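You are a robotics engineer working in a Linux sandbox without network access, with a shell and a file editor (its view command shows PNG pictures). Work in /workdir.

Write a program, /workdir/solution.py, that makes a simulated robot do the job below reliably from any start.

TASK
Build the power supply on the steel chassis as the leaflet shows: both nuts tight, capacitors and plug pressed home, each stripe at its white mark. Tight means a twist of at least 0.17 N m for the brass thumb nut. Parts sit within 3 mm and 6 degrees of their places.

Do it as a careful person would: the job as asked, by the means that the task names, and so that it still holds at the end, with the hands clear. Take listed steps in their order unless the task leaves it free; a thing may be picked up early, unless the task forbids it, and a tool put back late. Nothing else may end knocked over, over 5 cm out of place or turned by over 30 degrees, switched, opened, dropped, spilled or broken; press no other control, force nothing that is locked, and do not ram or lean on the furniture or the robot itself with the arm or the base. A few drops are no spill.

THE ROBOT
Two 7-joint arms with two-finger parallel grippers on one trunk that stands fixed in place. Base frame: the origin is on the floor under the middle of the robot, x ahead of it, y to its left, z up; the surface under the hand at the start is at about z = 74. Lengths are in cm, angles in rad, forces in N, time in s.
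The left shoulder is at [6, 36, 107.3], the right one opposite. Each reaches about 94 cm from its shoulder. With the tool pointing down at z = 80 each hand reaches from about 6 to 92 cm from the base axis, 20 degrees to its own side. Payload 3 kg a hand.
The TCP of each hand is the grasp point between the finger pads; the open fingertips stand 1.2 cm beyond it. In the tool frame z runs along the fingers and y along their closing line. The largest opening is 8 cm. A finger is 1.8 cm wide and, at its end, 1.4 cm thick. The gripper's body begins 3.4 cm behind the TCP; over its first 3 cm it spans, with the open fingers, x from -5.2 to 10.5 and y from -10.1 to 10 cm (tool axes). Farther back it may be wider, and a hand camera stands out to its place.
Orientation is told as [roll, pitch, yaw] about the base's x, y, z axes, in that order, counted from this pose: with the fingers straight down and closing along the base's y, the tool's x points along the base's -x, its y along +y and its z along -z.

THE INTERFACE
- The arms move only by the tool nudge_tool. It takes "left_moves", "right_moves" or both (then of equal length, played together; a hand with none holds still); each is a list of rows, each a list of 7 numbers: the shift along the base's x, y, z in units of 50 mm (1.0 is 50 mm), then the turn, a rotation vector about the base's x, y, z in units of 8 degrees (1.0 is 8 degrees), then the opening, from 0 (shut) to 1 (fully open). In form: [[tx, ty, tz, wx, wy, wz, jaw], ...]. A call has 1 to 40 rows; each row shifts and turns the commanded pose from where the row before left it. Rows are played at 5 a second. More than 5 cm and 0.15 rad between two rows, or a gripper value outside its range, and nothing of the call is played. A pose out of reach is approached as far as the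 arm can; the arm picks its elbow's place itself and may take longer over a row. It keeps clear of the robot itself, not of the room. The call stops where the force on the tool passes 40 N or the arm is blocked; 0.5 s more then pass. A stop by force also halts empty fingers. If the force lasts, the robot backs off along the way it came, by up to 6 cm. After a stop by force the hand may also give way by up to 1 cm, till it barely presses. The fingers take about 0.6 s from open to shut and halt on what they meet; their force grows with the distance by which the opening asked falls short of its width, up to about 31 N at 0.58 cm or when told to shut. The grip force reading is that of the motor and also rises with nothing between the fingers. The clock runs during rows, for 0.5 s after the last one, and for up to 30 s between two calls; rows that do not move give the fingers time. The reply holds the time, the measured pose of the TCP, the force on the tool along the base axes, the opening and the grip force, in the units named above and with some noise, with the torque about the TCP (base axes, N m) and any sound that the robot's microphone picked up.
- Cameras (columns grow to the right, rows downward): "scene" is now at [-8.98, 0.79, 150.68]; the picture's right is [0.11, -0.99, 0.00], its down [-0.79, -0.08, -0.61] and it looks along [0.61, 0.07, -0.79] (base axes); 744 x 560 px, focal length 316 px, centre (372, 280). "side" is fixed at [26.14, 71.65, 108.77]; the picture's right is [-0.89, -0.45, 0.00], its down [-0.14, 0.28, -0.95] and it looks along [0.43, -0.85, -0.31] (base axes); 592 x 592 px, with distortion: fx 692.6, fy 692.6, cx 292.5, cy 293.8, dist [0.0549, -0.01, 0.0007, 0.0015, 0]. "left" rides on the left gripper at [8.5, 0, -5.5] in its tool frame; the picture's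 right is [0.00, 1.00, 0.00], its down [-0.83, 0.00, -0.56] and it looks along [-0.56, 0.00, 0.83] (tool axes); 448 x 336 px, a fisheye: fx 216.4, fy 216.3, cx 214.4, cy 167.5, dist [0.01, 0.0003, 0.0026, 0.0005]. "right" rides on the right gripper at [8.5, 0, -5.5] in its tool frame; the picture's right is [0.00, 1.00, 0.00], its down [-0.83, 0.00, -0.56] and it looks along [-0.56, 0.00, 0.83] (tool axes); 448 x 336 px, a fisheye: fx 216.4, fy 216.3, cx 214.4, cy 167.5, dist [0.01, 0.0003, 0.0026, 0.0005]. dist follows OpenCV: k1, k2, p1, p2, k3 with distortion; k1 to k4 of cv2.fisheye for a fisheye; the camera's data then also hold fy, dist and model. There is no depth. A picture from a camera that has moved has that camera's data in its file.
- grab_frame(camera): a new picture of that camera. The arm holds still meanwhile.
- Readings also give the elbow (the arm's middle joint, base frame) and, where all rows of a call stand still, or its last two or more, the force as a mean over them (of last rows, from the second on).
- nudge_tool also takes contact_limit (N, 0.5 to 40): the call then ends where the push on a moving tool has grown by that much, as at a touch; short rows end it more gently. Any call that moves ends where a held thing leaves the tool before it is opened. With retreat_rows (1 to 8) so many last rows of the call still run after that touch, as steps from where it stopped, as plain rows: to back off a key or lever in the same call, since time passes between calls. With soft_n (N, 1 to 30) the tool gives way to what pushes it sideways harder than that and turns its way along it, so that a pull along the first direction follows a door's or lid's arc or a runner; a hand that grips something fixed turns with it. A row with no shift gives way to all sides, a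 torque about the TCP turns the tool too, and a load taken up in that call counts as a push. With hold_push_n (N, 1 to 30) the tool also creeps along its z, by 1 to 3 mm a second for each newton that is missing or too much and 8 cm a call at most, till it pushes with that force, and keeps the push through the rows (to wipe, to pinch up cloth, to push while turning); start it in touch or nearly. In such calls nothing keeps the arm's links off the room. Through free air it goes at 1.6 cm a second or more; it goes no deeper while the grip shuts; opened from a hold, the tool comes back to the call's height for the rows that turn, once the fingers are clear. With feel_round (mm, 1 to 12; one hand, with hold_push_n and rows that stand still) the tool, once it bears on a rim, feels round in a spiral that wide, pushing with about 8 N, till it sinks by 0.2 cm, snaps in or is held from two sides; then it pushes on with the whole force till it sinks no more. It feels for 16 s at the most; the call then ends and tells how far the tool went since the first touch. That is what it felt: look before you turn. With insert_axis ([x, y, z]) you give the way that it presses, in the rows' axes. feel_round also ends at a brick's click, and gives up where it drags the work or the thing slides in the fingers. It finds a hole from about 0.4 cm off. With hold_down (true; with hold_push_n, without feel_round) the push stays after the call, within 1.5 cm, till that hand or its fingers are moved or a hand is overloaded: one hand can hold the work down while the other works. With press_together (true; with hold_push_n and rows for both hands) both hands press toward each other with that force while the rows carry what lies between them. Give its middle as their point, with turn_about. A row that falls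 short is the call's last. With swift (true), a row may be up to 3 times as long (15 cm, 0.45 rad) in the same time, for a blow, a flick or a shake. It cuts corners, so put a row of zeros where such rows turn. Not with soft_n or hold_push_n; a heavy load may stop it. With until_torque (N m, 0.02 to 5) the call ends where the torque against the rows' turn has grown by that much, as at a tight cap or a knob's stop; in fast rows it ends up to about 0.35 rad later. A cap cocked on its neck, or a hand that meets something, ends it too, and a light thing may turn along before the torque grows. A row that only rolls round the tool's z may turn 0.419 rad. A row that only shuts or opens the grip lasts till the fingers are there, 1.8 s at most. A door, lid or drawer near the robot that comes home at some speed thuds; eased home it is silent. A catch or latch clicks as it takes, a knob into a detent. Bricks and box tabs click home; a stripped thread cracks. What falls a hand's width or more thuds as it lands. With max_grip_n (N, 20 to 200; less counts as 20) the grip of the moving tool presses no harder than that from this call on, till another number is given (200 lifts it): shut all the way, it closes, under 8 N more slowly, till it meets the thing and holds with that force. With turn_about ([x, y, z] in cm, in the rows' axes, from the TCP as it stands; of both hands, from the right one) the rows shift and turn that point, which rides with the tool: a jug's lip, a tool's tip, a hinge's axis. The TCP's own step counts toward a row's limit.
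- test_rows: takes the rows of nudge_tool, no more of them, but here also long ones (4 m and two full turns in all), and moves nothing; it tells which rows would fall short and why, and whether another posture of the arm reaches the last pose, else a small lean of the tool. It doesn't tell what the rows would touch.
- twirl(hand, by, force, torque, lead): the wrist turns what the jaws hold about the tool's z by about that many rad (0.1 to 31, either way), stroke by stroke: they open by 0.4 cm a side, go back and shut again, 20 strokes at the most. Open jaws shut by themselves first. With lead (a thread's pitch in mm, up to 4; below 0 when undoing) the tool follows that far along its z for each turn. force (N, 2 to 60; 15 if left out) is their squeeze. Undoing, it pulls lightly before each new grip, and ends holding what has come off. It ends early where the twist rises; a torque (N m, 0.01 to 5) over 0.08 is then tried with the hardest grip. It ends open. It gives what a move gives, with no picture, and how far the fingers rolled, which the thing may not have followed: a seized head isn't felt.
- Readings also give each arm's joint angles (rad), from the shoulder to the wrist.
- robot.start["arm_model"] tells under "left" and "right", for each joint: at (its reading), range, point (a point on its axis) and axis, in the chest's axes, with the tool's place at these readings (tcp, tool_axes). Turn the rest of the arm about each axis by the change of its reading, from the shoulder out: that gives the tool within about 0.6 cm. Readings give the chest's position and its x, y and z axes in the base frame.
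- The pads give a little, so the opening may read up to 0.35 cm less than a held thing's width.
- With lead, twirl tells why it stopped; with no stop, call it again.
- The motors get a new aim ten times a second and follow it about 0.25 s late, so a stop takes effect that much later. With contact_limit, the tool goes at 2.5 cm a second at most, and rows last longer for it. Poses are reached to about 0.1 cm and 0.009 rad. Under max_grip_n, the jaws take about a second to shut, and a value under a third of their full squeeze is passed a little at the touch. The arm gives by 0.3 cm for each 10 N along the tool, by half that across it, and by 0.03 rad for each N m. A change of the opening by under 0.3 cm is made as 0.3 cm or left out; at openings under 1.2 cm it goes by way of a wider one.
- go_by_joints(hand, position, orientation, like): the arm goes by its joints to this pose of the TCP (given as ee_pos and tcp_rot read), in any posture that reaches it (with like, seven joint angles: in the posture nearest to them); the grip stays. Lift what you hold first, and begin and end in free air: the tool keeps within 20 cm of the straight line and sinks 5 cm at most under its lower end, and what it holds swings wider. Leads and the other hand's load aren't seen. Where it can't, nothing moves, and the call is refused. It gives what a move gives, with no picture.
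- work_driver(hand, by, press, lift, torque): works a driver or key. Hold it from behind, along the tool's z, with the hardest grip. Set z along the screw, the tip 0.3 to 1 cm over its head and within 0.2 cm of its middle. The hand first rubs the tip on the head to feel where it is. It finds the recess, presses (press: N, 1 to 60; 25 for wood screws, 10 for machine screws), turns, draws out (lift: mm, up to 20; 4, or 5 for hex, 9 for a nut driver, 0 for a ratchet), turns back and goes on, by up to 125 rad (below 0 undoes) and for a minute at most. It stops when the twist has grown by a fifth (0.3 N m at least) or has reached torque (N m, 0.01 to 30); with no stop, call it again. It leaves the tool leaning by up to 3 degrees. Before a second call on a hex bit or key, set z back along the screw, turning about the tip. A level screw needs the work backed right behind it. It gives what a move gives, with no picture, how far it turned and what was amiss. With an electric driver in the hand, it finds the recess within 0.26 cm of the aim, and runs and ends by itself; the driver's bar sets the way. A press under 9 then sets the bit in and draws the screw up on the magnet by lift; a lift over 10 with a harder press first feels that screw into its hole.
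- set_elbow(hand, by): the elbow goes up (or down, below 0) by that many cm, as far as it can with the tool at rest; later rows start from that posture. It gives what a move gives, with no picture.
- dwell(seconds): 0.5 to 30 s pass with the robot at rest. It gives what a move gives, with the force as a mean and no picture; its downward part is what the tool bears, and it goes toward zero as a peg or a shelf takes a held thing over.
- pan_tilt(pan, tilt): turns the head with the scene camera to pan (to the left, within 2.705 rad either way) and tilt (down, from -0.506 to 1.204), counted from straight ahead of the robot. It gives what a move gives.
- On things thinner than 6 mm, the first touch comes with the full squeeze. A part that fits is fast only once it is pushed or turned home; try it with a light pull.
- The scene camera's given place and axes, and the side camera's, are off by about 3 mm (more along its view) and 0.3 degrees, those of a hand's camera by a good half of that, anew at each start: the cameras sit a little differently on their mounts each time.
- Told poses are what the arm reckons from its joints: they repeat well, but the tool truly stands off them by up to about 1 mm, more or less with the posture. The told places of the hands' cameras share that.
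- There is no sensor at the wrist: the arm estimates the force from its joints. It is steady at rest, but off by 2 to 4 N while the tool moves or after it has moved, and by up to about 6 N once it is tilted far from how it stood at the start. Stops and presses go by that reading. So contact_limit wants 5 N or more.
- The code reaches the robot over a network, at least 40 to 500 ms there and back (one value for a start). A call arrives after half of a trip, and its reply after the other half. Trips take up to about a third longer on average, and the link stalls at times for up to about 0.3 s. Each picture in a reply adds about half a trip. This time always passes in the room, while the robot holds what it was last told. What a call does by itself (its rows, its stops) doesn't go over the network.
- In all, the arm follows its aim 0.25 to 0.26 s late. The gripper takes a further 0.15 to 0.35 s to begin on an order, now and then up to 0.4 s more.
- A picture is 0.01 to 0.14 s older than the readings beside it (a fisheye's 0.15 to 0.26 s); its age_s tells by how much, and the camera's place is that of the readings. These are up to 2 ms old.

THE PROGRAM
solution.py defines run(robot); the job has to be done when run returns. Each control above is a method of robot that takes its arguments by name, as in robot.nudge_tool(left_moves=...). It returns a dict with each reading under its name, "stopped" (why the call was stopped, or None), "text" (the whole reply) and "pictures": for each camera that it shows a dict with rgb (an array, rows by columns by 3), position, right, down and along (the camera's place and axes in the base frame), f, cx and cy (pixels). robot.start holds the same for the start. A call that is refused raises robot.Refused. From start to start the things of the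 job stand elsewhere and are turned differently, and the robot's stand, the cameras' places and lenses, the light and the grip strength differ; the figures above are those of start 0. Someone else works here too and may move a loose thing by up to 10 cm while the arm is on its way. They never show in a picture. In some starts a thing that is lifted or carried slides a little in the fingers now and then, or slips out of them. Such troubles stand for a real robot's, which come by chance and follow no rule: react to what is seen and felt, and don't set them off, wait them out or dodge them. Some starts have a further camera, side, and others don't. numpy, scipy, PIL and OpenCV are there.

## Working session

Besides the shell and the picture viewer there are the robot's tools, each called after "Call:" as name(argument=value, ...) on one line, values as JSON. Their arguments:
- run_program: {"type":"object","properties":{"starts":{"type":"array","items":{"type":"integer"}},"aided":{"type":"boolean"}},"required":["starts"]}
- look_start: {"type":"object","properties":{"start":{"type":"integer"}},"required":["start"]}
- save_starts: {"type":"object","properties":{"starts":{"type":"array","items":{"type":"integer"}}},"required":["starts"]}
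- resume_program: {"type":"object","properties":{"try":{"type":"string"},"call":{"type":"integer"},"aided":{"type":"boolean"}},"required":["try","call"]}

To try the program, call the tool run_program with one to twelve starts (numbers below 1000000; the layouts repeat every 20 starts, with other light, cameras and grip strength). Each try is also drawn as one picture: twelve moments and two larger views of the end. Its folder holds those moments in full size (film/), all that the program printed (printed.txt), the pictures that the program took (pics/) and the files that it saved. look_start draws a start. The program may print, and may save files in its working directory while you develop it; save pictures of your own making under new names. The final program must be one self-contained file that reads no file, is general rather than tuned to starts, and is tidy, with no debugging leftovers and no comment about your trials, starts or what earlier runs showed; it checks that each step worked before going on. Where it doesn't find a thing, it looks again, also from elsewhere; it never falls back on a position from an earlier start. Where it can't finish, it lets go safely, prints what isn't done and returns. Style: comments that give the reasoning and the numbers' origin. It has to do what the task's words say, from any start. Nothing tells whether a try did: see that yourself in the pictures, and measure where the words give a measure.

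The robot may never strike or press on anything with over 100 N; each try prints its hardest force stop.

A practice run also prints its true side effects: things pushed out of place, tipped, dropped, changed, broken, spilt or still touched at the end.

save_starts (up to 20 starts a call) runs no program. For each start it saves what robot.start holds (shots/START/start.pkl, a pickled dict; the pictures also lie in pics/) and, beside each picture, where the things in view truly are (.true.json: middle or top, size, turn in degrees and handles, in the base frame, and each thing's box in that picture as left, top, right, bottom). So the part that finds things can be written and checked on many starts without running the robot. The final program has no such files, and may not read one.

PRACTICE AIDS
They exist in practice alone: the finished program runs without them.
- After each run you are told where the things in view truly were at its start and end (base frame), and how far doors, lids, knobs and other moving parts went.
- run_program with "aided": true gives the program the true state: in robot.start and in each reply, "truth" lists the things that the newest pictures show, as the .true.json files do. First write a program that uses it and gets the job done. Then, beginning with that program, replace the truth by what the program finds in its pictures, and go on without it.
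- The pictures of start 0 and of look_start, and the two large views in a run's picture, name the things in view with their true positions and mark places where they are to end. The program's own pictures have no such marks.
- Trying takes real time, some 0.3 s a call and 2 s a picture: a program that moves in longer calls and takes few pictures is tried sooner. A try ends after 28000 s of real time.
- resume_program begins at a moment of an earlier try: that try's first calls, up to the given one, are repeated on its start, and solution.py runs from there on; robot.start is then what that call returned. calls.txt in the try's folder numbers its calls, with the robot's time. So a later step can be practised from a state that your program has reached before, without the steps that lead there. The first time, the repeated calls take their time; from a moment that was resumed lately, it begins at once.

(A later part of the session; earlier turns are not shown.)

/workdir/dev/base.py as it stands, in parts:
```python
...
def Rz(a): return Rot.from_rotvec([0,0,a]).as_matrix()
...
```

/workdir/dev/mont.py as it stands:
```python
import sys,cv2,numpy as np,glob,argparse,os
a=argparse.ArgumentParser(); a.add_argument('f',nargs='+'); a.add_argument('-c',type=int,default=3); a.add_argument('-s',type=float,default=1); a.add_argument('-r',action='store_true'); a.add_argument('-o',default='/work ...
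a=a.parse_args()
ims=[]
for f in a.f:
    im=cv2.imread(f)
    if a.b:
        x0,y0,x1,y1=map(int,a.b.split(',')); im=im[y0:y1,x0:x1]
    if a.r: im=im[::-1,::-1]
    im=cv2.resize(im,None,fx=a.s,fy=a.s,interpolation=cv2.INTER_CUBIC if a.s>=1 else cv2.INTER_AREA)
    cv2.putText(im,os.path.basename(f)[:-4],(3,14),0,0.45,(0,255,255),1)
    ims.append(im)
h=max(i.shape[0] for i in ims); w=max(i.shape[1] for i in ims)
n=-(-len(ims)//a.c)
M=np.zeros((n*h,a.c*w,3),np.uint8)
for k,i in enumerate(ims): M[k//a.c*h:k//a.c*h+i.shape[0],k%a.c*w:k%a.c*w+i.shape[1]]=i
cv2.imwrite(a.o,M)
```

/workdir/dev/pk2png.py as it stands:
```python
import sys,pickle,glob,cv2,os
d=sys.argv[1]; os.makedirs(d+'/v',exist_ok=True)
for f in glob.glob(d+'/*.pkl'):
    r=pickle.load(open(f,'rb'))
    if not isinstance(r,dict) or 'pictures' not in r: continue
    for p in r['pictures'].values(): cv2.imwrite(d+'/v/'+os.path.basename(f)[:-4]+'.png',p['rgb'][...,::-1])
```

Call:
run_program(starts=[0,4,6,9,12,15], aided=true)

```text
start 0: the program ran to its end; ended at 125 s after 90 calls; force stops 0; side effects: none; picture: runs/005_start0/film.png
truly, at the start (base frame, cm): steel chassis middle [62.3, 5.0, 77.1], turned -90.0 degrees; rubber disc middle [48.7, 24.7, 76.3], turned 93.0 degrees; rubber disc middle [55.7, 25.1, 76.3], turned 93.0 degrees; steel disc middle [62.7, 25.5, 76.3], turned 93.0 degrees; ring transformer middle [46.1, 9.7, 75.5], turned 179.0 degrees; finned heat sink middle [46.8, -9.2, 75.0], turned -24.0 degrees; square rectifier middle [72.7, 6.7, 74.9], turned -143.0 degrees; brass thumb nut middle [53.7, -10.7, 75.2], turned -25.0 degrees; brass thumb nut middle [48.7, -20.5, 75.2], turned 108.0 degrees; blue capacitor middle [69.6, -27.3, 75.5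], turned -69.0 degrees; blue capacitor middle [55.4, -24.2, 75.5], turned -167.0 degrees; orange terminal plug middle [61.2, -12.2, 75.9], turned 92.0 degrees; capacitor block middle [67.0, -12.0, 74.7], turned -88.0 degrees; blue banana plug middle [65.7, -35.6, 74.6], turned 90.0 degrees; blue banana lead middle [53.5, -38.2, 74.3]; peg board middle [55.7, 25.1, 75.3], turned -87.0 degrees
truly, at the end (base frame, cm): steel chassis middle [62.3, 5.0, 77.1], turned -90.0 degrees; rubber disc middle [48.7, 24.7, 76.3], turned 93.0 degrees; rubber disc middle [55.7, 25.1, 76.3], turned 93.0 degrees; steel disc middle [62.7, 25.5, 76.3], turned 93.0 degrees; ring transformer middle [46.1, 9.7, 75.5], turned 179.0 degrees; finned heat sink middle [46.8, -9.2, 75.0], turned -24.0 degrees; square rectifier middle [72.7, 6.7, 74.9], turned -143.0 degrees; brass thumb nut middle [53.7, -10.7, 75.2], turned -25.0 degrees; brass thumb nut middle [48.7, -20.5, 75.2], turned 108.0 degrees; blue capacitor middle [69.6, -27.3, 75.5], turned -69.0 degrees; blue capacitor middle [55.4, -24.2, 75.5], turned -167.0 degrees; orange terminal plug middle [61.2, -12.2, 75.9], turned 92.0 degrees; capacitor block middle [67.0, -12.0, 74.7], turned -88.0 degrees; blue banana plug middle [65.7, -35.6, 74.6], turned 90.0 degrees; leaflet middle [87.5, 6.7, 87.3], turned -89.0 degrees; brown mailer right inner wall middle [57.5, 47.1, 74.1], turned to 0.0 degrees (shut 90.0, open 0.0)
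truly, parts that move: brown mailer right inner wall turns from 90 (shut) to 0 (open) degrees: 0 at the start, 0 to 0 on the way, 0 at the end; brown mailer right front ear turns from 90 (shut) to 0 (open) degrees: -0 at the start, -0 to -0 on the way, -0 at the end; brown mailer right wall top turns from 90 (shut) to 0 (open) degrees: 0 at the start, 0 to 0 on the way, 0 at the end

start 4: the program ran to its end; ended at 115 s after 90 calls; force stops 0; side effects: none; picture: runs/005_start4/film.png
truly, at the start (base frame, cm): steel chassis middle [50.1, -1.3, 77.1], turned 80.0 degrees; rubber disc middle [41.3, 27.6, 76.3], turned 73.0 degrees; rubber disc middle [48.0, 25.6, 76.3], turned 73.0 degrees; steel disc middle [54.7, 23.5, 76.3], turned 73.0 degrees; ring transformer middle [32.6, 12.2, 75.5], turned -43.0 degrees; finned heat sink middle [36.7, 0.2, 75.0], turned -98.0 degrees; square rectifier middle [32.9, 22.2, 74.9], turned 12.0 degrees; brass thumb nut middle [36.2, -7.4, 75.2], turned 108.0 degrees; brass thumb nut middle [29.6, -20.4, 75.2], turned -23.0 degrees; blue capacitor middle [56.2, -19.7, 77.2], turned 92.0 degrees; blue capacitor middle [56.7, -29.0, 75.5], turned 123.0 degrees; orange terminal plug middle [38.3, -15.1, 74.7], turned 107.0 degrees; peg board middle [48.0, 25.6, 75.3], turned -107.0 degrees; leaflet middle [71.1, 2.1, 87.3], turned -88.0 degrees; capacitor block middle [50.2, -19.9, 74.7], turned -88.0 degrees; brown mailer right inner wall middle [42.5, 42.1, 74.1], turned to 0.0 degrees (shut 90.0, open 0.0)
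truly, at the end (base frame, cm): steel chassis middle [50.1, -1.3, 77.1], turned 80.0 degrees; rubber disc middle [41.3, 27.6, 76.3], turned 73.0 degrees; rubber disc middle [48.0, 25.6, 76.3], turned 73.0 degrees; steel disc middle [54.7, 23.5, 76.3], turned 73.0 degrees; ring transformer middle [32.6, 12.2, 75.5], turned -43.0 degrees; finned heat sink middle [36.7, 0.2, 75.0], turned -98.0 degrees; square rectifier middle [32.9, 22.2, 74.9], turned 12.0 degrees; brass thumb nut middle [36.2, -7.4, 75.2], turned 108.0 degrees; brass thumb nut middle [29.6, -20.4, 75.2], turned -23.0 degrees; blue capacitor middle [56.2, -19.7, 77.2], turned 92.0 degrees; blue capacitor middle [56.7, -29.0, 75.5], turned 123.0 degrees; orange terminal plug middle [38.3, -15.1, 74.7], turned 107.0 degrees; capacitor block middle [50.2, -19.9, 74.7], turned -88.0 degrees; brown mailer right inner wall middle [42.5, 42.1, 74.1], turned to 0.0 degrees (shut 90.0, open 0.0); brown mailer right wall top middle [42.5, 46.0, 74.1], turned to 0.0 degrees (shut 90.0, open 0.0); blue banana plug middle [50.7, -40.6, 74.6], turned 90.0 degrees
truly, parts that move: brown mailer right inner wall turns from 90 (shut) to 0 (open) degrees: 0 at the start, 0 to 0 on the way, 0 at the end; brown mailer right wall top turns from 90 (shut) to 0 (open) degrees: 0 at the start, 0 to 0 on the way, 0 at the end; brown mailer right outer wall turns from 90 (shut) to 0 (open) degrees: -0 at the start, -0 to -0 on the way, -0 at the end; brown mailer right front ear turns from 90 (shut) to 0 (open) degrees: -0 at the start, -0 to -0 on the way, -0 at the end

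start 6: the program ran to its end; ended at 108 s after 90 calls; force stops 0; side effects: none; picture: runs/005_start6/film.png
truly, at the start (base frame, cm): steel chassis middle [56.5, 12.5, 77.1], turned -15.0 degrees; rubber disc middle [47.3, 28.0, 76.3], turned 87.0 degrees; rubber disc middle [54.3, 27.6, 76.3], turned 87.0 degrees; steel disc middle [61.3, 27.3, 76.3], turned 87.0 degrees; ring transformer middle [52.1, -2.1, 75.5], turned 34.0 degrees; finned heat sink middle [62.8, -8.4, 75.0], turned -58.0 degrees; square rectifier middle [34.7, -19.7, 74.9], turned -79.0 degrees; brass thumb nut middle [39.7, -0.6, 75.2], turned 79.0 degrees; brass thumb nut middle [35.2, -5.7, 75.2], turned 129.0 degrees; blue capacitor middle [60.7, -20.1, 77.2], turned 89.0 degrees; blue capacitor middle [54.7, -20.0, 77.2], turned 89.0 degrees; orange terminal plug middle [49.7, -9.7, 74.7], turned -117.0 degrees; capacitor block middle [54.7, -20.0, 74.7], turned -91.0 degrees; blue banana plug middle [55.7, -35.6, 74.6], turned 90.0 degrees; peg board middle [54.3, 27.6, 75.3], turned -93.0 degrees; blue banana plug middle [55.7, -40.8, 74.6], turned 90.0 degrees
truly, at the end (base frame, cm): steel chassis middle [56.5, 12.5, 77.1], turned -15.0 degrees; rubber disc middle [47.3, 28.0, 76.3], turned 87.0 degrees; rubber disc middle [54.3, 27.6, 76.3], turned 87.0 degrees; steel disc middle [61.3, 27.3, 76.3], turned 87.0 degrees; ring transformer middle [52.1, -2.1, 75.5], turned 34.0 degrees; finned heat sink middle [62.8, -8.4, 75.0], turned -58.0 degrees; square rectifier middle [34.7, -19.7, 74.9], turned -79.0 degrees; brass thumb nut middle [39.7, -0.6, 75.2], turned 79.0 degrees; brass thumb nut middle [35.2, -5.7, 75.2], turned 129.0 degrees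; blue capacitor middle [60.7, -20.1, 77.2], turned 89.0 degrees; blue capacitor middle [54.7, -20.0, 77.2], turned 89.0 degrees; orange terminal plug middle [49.7, -9.7, 74.7], turned -117.0 degrees; capacitor block middle [54.7, -20.0, 74.7], turned -91.0 degrees; blue banana plug middle [55.7, -35.6, 74.6], turned 90.0 degrees; brown mailer right inner wall middle [47.5, 47.1, 74.1], turned to 0.0 degrees (shut 90.0, open 0.0); blue banana plug middle [55.7, -40.8, 74.6], turned 90.0 degrees
truly, parts that move: brown mailer right inner wall turns from 90 (shut) to 0 (open) degrees: 0 at the start, 0 to 0 on the way, 0 at the end; brown mailer right wall top turns from 90 (shut) to 0 (open) degrees: 0 at the start, 0 to 0 on the way, 0 at the end; brown mailer right outer wall turns from 90 (shut) to 0 (open) degrees: -0 at the start, -0 to -0 on the way, -0 at the end

start 9: the program ran to its end; ended at 121 s after 90 calls; force stops 0; side effects: none; picture: runs/005_start9/film.png
truly, at the start (base frame, cm): steel chassis middle [47.3, -5.0, 77.1], turned -90.0 degrees; rubber disc middle [41.9, 15.7, 76.3], turned 121.0 degrees; rubber disc middle [47.9, 19.3, 76.3], turned 121.0 degrees; steel disc middle [53.9, 22.9, 76.3], turned 121.0 degrees; ring transformer middle [32.0, 4.7, 75.5], turned 89.0 degrees; finned heat sink middle [33.3, -6.7, 75.0], turned -145.0 degrees; square rectifier middle [58.4, -14.6, 74.9], turned -161.0 degrees; brass thumb nut middle [33.0, -21.9, 75.2], turned -165.0 degrees; brass thumb nut middle [38.1, -19.4, 75.2], turned 86.0 degrees; blue capacitor middle [61.0, -35.6, 75.5], turned 80.0 degrees; blue capacitor middle [50.9, -35.4, 75.5], turned -139.0 degrees; orange terminal plug middle [38.1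, -34.2, 74.7], turned -125.0 degrees; capacitor block middle [49.3, -25.5, 74.7], turned -90.0 degrees; leaflet middle [73.2, -4.5, 87.3], turned -90.0 degrees; peg board middle [47.9, 19.3, 75.3], turned -59.0 degrees; blue banana plug middle [50.7, -45.6, 74.6], turned 90.0 degrees
truly, at the end (base frame, cm): steel chassis middle [47.3, -5.0, 77.1], turned -90.0 degrees; rubber disc middle [41.9, 15.7, 76.3], turned 121.0 degrees; rubber disc middle [47.9, 19.3, 76.3], turned 121.0 degrees; steel disc middle [53.9, 22.9, 76.3], turned 121.0 degrees; ring transformer middle [32.0, 4.7, 75.5], turned 89.0 degrees; finned heat sink middle [33.3, -6.7, 75.0], turned -145.0 degrees; square rectifier middle [58.4, -14.6, 74.9], turned -161.0 degrees; brass thumb nut middle [33.0, -21.9, 75.2], turned -165.0 degrees; brass thumb nut middle [38.1, -19.4, 75.2], turned 86.0 degrees; blue capacitor middle [61.0, -35.6, 75.5], turned 80.0 degrees; blue capacitor middle [50.9, -35.4, 75.5], turned -139.0 degrees; orange terminal plug middle [38.1, -34.2, 74.7], turned -125.0 degrees; capacitor block middle [49.3, -25.5, 74.7], turned -90.0 degrees; brown mailer right wall top middle [42.5, 41.0, 74.1], turned to 0.0 degrees (shut 90.0, open 0.0); brown mailer right inner wall middle [42.5, 37.1, 74.1], turned to 0.0 degrees (shut 90.0, open 0.0); brown mailer right outer wall middle [42.5, 45.0, 74.1], turned to -0.0 degrees (shut 90.0, open 0.0)
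truly, parts that move: brown mailer right inner wall turns from 90 (shut) to 0 (open) degrees: 0 at the start, 0 to 0 on the way, 0 at the end; brown mailer right back ear turns from 90 (shut) to 0 (open) degrees: 0 at the start, 0 to 0 on the way, 0 at the end; brown mailer right wall top turns from 90 (shut) to 0 (open) degrees: 0 at the start, 0 to 0 on the way, 0 at the end; brown mailer right outer wall turns from 90 (shut) to 0 (open) degrees: -0 at the start, -0 to -0 on the way, -0 at the end; brown mailer right front ear turns from 90 (shut) to 0 (open) degrees: -0 at the start, -0 to -0 on the way, -0 at the end

start 12: the program ran to its end; ended at 143 s after 90 calls; force stops 0; side effects: none; picture: runs/005_start12/film.png
truly, at the start (base frame, cm): steel chassis middle [55.7, 3.8, 77.1], turned 21.0 degrees; rubber disc middle [48.2, 30.2, 76.3], turned 73.0 degrees; rubber disc middle [54.9, 28.2, 76.3], turned 73.0 degrees; steel disc middle [61.6, 26.1, 76.3], turned 73.0 degrees; ring transformer middle [36.0, 21.9, 75.5], turned -80.0 degrees; finned heat sink middle [36.2, 7.4, 75.0], turned 50.0 degrees; square rectifier middle [37.8, -26.0, 74.9], turned 1.0 degrees; brass thumb nut middle [38.7, -4.5, 75.2], turned -178.0 degrees; brass thumb nut middle [39.0, -15.0, 75.2], turned -6.0 degrees; blue capacitor middle [53.9, -22.7, 75.5], turned -155.0 degrees; blue capacitor middle [52.9, -14.6, 77.2], turned 86.0 degrees; orange terminal plug middle [43.3, -23.7, 74.7], turned 5.0 degrees; blue banana plug middle [55.7, -35.6, 74.6], turned 90.0 degrees; peg board middle [54.9, 28.2, 75.3], turned -107.0 degrees; capacitor block middle [52.9, -14.6, 74.7], turned -94.0 degrees; blue banana plug middle [55.7, -40.8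, 74.6], turned 90.0 degrees
truly, at the end (base frame, cm): steel chassis middle [55.7, 3.8, 77.1], turned 21.0 degrees; rubber disc middle [48.2, 30.2, 76.3], turned 73.0 degrees; rubber disc middle [54.9, 28.2, 76.3], turned 73.0 degrees; steel disc middle [61.6, 26.1, 76.3], turned 73.0 degrees; ring transformer middle [36.0, 21.9, 75.5], turned -80.0 degrees; finned heat sink middle [36.2, 7.4, 75.0], turned 50.0 degrees; square rectifier middle [37.8, -26.0, 74.9], turned 1.0 degrees; brass thumb nut middle [38.7, -4.5, 75.2], turned -178.0 degrees; brass thumb nut middle [39.0, -15.0, 75.2], turned -6.0 degrees; blue capacitor middle [53.9, -22.7, 75.5], turned -155.0 degrees; blue capacitor middle [52.9, -14.6, 77.2], turned 86.0 degrees; orange terminal plug middle [43.3, -23.7, 74.7], turned 5.0 degrees; capacitor block middle [52.9, -14.6, 74.7], turned -94.0 degrees; brown mailer right inner wall middle [47.5, 47.1, 74.1], turned to 0.0 degrees (shut 90.0, open 0.0); blue banana plug middle [55.7, -35.6, 74.6], turned 90.0 degrees; brown mailer right wall top middle [47.5, 51.0, 74.1], turned to 0.0 degrees (shut 90.0, open 0.0)
truly, parts that move: brown mailer right inner wall turns from 90 (shut) to 0 (open) degrees: 0 at the start, 0 to 0 on the way, 0 at the end; brown mailer right wall top turns from 90 (shut) to 0 (open) degrees: 0 at the start, 0 to 0 on the way, 0 at the end; brown mailer right outer wall turns from 90 (shut) to 0 (open) degrees: -0 at the start, -0 to -0 on the way, -0 at the end

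start 15: the program ran to its end; ended at 121 s after 90 calls; force stops 0; side effects: none; picture: runs/005_start15/film.png
truly, at the start (base frame, cm): steel chassis middle [54.9, 11.9, 77.1], turned 63.0 degrees; rubber disc middle [43.5, 30.4, 76.3], turned 90.0 degrees; rubber disc middle [50.5, 30.4, 76.3], turned 90.0 degrees; steel disc middle [57.5, 30.5, 76.3], turned 90.0 degrees; ring transformer middle [38.1, 20.4, 75.5], turned 53.0 degrees; finned heat sink middle [37.8, 41.5, 75.0], turned 37.0 degrees; square rectifier middle [34.6, 9.4, 74.9], turned -43.0 degrees; brass thumb nut middle [40.2, 3.4, 75.2], turned -126.0 degrees; brass thumb nut middle [39.8, -7.6, 75.2], turned 122.0 degrees; blue capacitor middle [61.8, -19.5, 75.5], turned -141.0 degrees; blue capacitor middle [51.0, -21.6, 75.5], turned -68.0 degrees; orange terminal plug middle [36.4, -18.0, 74.7], turned -179.0 degrees; capacitor block middle [54.3, -10.5, 74.7], turned -90.0 degrees; peg board middle [50.5, 30.4, 75.3], turned -90.0 degrees; blue banana plug middle [55.7, -30.6, 74.6], turned 90.0 degrees; blue banana plug middle [55.7, -35.8, 74.6], turned 90.0 degrees
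truly, at the end (base frame, cm): steel chassis middle [54.9, 11.9, 77.1], turned 63.0 degrees; rubber disc middle [43.5, 30.4, 76.3], turned 90.0 degrees; rubber disc middle [50.5, 30.4, 76.3], turned 90.0 degrees; steel disc middle [57.5, 30.5, 76.3], turned 90.0 degrees; ring transformer middle [38.1, 20.4, 75.5], turned 53.0 degrees; finned heat sink middle [37.8, 41.5, 75.0], turned 37.0 degrees; square rectifier middle [34.6, 9.4, 74.9], turned -43.0 degrees; brass thumb nut middle [40.2, 3.4, 75.2], turned -126.0 degrees; brass thumb nut middle [39.8, -7.6, 75.2], turned 122.0 degrees; blue capacitor middle [61.8, -19.5, 75.5], turned -141.0 degrees; blue capacitor middle [51.0, -21.6, 75.5], turned -68.0 degrees; orange terminal plug middle [36.4, -18.0, 74.7], turned -179.0 degrees; capacitor block middle [54.3, -10.5, 74.7], turned -90.0 degrees; blue banana plug middle [55.7, -30.6, 74.6], turned 90.0 degrees; peg board middle [50.5, 30.4, 75.3], turned -90.0 degrees; brown mailer right inner wall middle [47.6, 52.1, 74.1], turned to 0.0 degrees (shut 90.0, open 0.0)
truly, parts that move: brown mailer right inner wall turns from 90 (shut) to 0 (open) degrees: 0 at the start, 0 to 0 on the way, 0 at the end; brown mailer right wall top turns from 90 (shut) to 0 (open) degrees: 0 at the start, 0 to 0 on the way, 0 at the end; brown mailer right front ear turns from 90 (shut) to 0 (open) degrees: -0 at the start, -0 to -0 on the way, -0 at the end
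```

```bash
cd /workdir; for d in runs/005*; do python3 dev/pk2png.py $d; done; python3 dev/mont.py -r -c 4 -s 1.0 runs/005_start0/v/survey_{l0,l5,r2,r0}.png runs/005_start9/v/survey_{l1,l4,r3,r1}.png runs/005_start{4,6,12,15}/v/survey_r1.png
```

```text
(no output)
```

View /workdir/tmp/m.png

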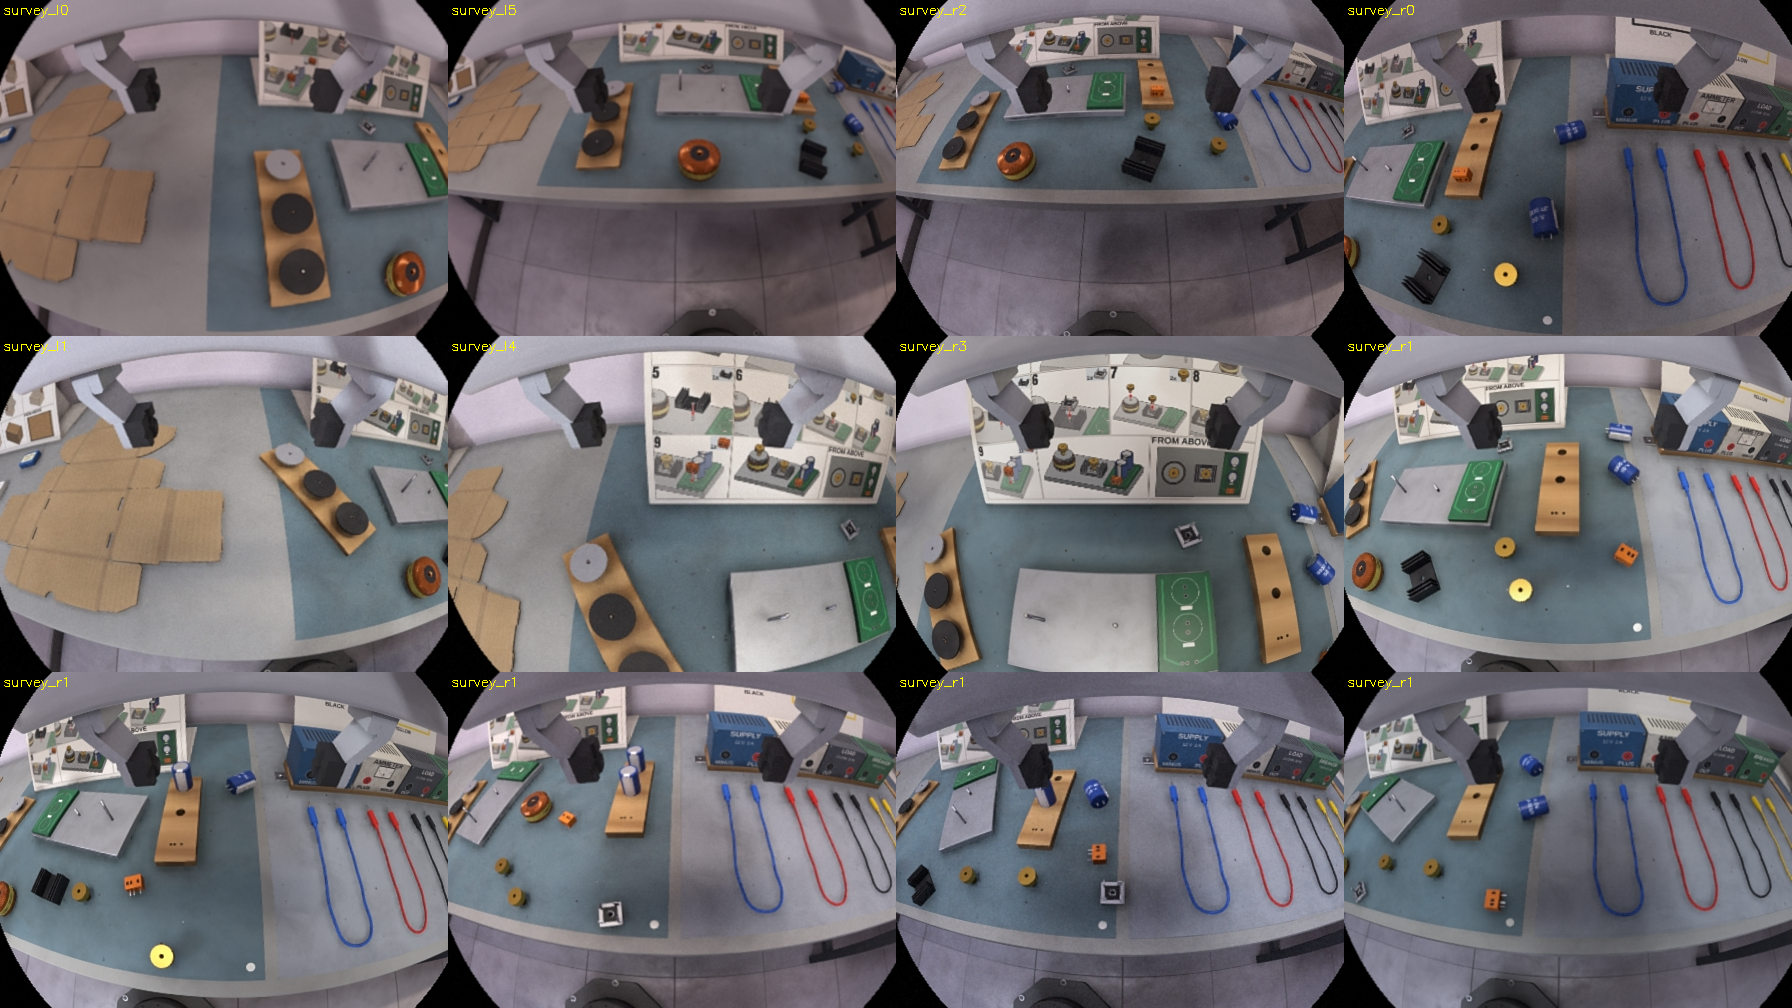

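```bash
cd /workdir; cat > dev/ortho.py <<'E'
import sys; sys.path.insert(0,'/workdir/dev')
from base import *
def load(f):
    r=pickle.load(open(f,'rb')); return r,list(r['pictures'].values())[0]
def proj(p,X):
    M=np.array([p['right'],p['down'],p['along']]); c=(X-p['position'])@M.T
    r=np.hypot(c[...,0],c[...,1])+1e-9; t=np.arctan2(r,c[...,2]); k=p['dist']
    td=t*(1+k[0]*t**2+k[1]*t**4+k[2]*t**6+k[3]*t**8)
    return np.stack([p['cx']+p['f']*td*c[...,0]/r,p['cy']+p['fy']*td*c[...,1]/r],-1)
def plane(p,o,ex,ey,w,h,s=60,grid=True):
    u,v=np.meshgrid((np.arange(int(w*s))-w*s/2)/s,-(np.arange(int(h*s))-h*s/2)/s)
    uv=proj(p,np.array(o)+u[...,None]*np.array(ex)+v[...,None]*np.array(ey)).astype(np.float32)
    im=cv2.remap(p['rgb'][...,::-1].copy(),uv[...,0],uv[...,1],cv2.INTER_CUBIC)
    if grid:
        for a in np.arange(-int(w),int(w)+1)/2:
            for b in np.arange(-int(h),int(h)+1)/2:
                x,y=int(round(w*s/2+a*s)),int(round(h*s/2-b*s))
                cv2.circle(im,(x,y),3 if a==b==0 else 1 if a%1==0 and b%1==0 else 0,(0,0,255) if a%1==0 and b%1==0 else (0,255,255),-1)
    return im
def truth(r,name,near=None):
    c=[t for t in r['truth'] if name in t['name'] and ('block' not in t['name'] or name=='block') and 'banana' not in t['name']]
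    if near is not None: c.sort(key=lambda t:np.linalg.norm(np.array(t['centre'][:2])-near[:2]))
    return c[0]
def tile(ims,c,o='/workdir/tmp/m.png'):
    h=max(i.shape[0] for i in ims); w=max(i.shape[1] for i in ims); n=-(-len(ims)//c)
    M=np.zeros((n*h,c*w,3),np.uint8)
    for k,i in enumerate(ims): M[k//c*h:k//c*h+i.shape[0],k%c*w:k%c*w+i.shape[1]]=i
    cv2.imwrite(o,M)
E
cat > tmp/o1.py <<'E'
import sys; sys.path.insert(0,'/workdir/dev')
from ortho import *
d='runs/003_start2/'
ims=[]
def top(f,name,z,off=(0,0),s=70,gain=1):
    r,p=load(d+f+'.pkl'); t=truth(r,name,p['position']+13*p['along']); R=Rz(t['yaw']*D); o=np.array(t['centre'])+R@[*off,0]; o[2]=z
    p['rgb']=np.clip(p['rgb']*float(gain),0,255).astype(np.uint8)
    ims.append(plane(p,o,R[:,0],R[:,1],460/s,460/s,s))
def side(f,name,z,off=(0,0),s=70,turn=0,gain=1):
    r,p=load(d+f+'.pkl'); t=truth(r,name,p['position']+13*p['along']); R=Rz((t['yaw']+turn)*D) if turn is not None else Rz(-90*D); o=np.array(t['centre'])+R@[*off,0]; o[2]=z
    p['rgb']=np.clip(p['rgb']*float(gain),0,255).astype(np.uint8)
    ims.append(plane(p,o,R[:,0],R[:,2],460/s,460/s,s))
top('board_1','chassis',76,(8,-3)); top('board_0','chassis',76,(8,3))
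side('studs_1','chassis',78,(-6.5,0)); side('studs_1','chassis',77,(1,0))
top('rectifier5_0','rect',74.8,s=110); side('sink4_3','sink',75,(0,2.2),gain=3); top('plug10_0','plug',75.4,s=110); top('transformer3_0','trans',77)
top('blockp_0','block',75.4,(0,-6)); top('block_0','block',75.4,(0,3),s=50); top('capacitor9_0','capacitor',75.5); side('rectifier5_2','rect',75,(0,-1.45),turn=90,s=110)
tile(ims,4)
E
python3 tmp/o1.py
```

```text
(no output)
```

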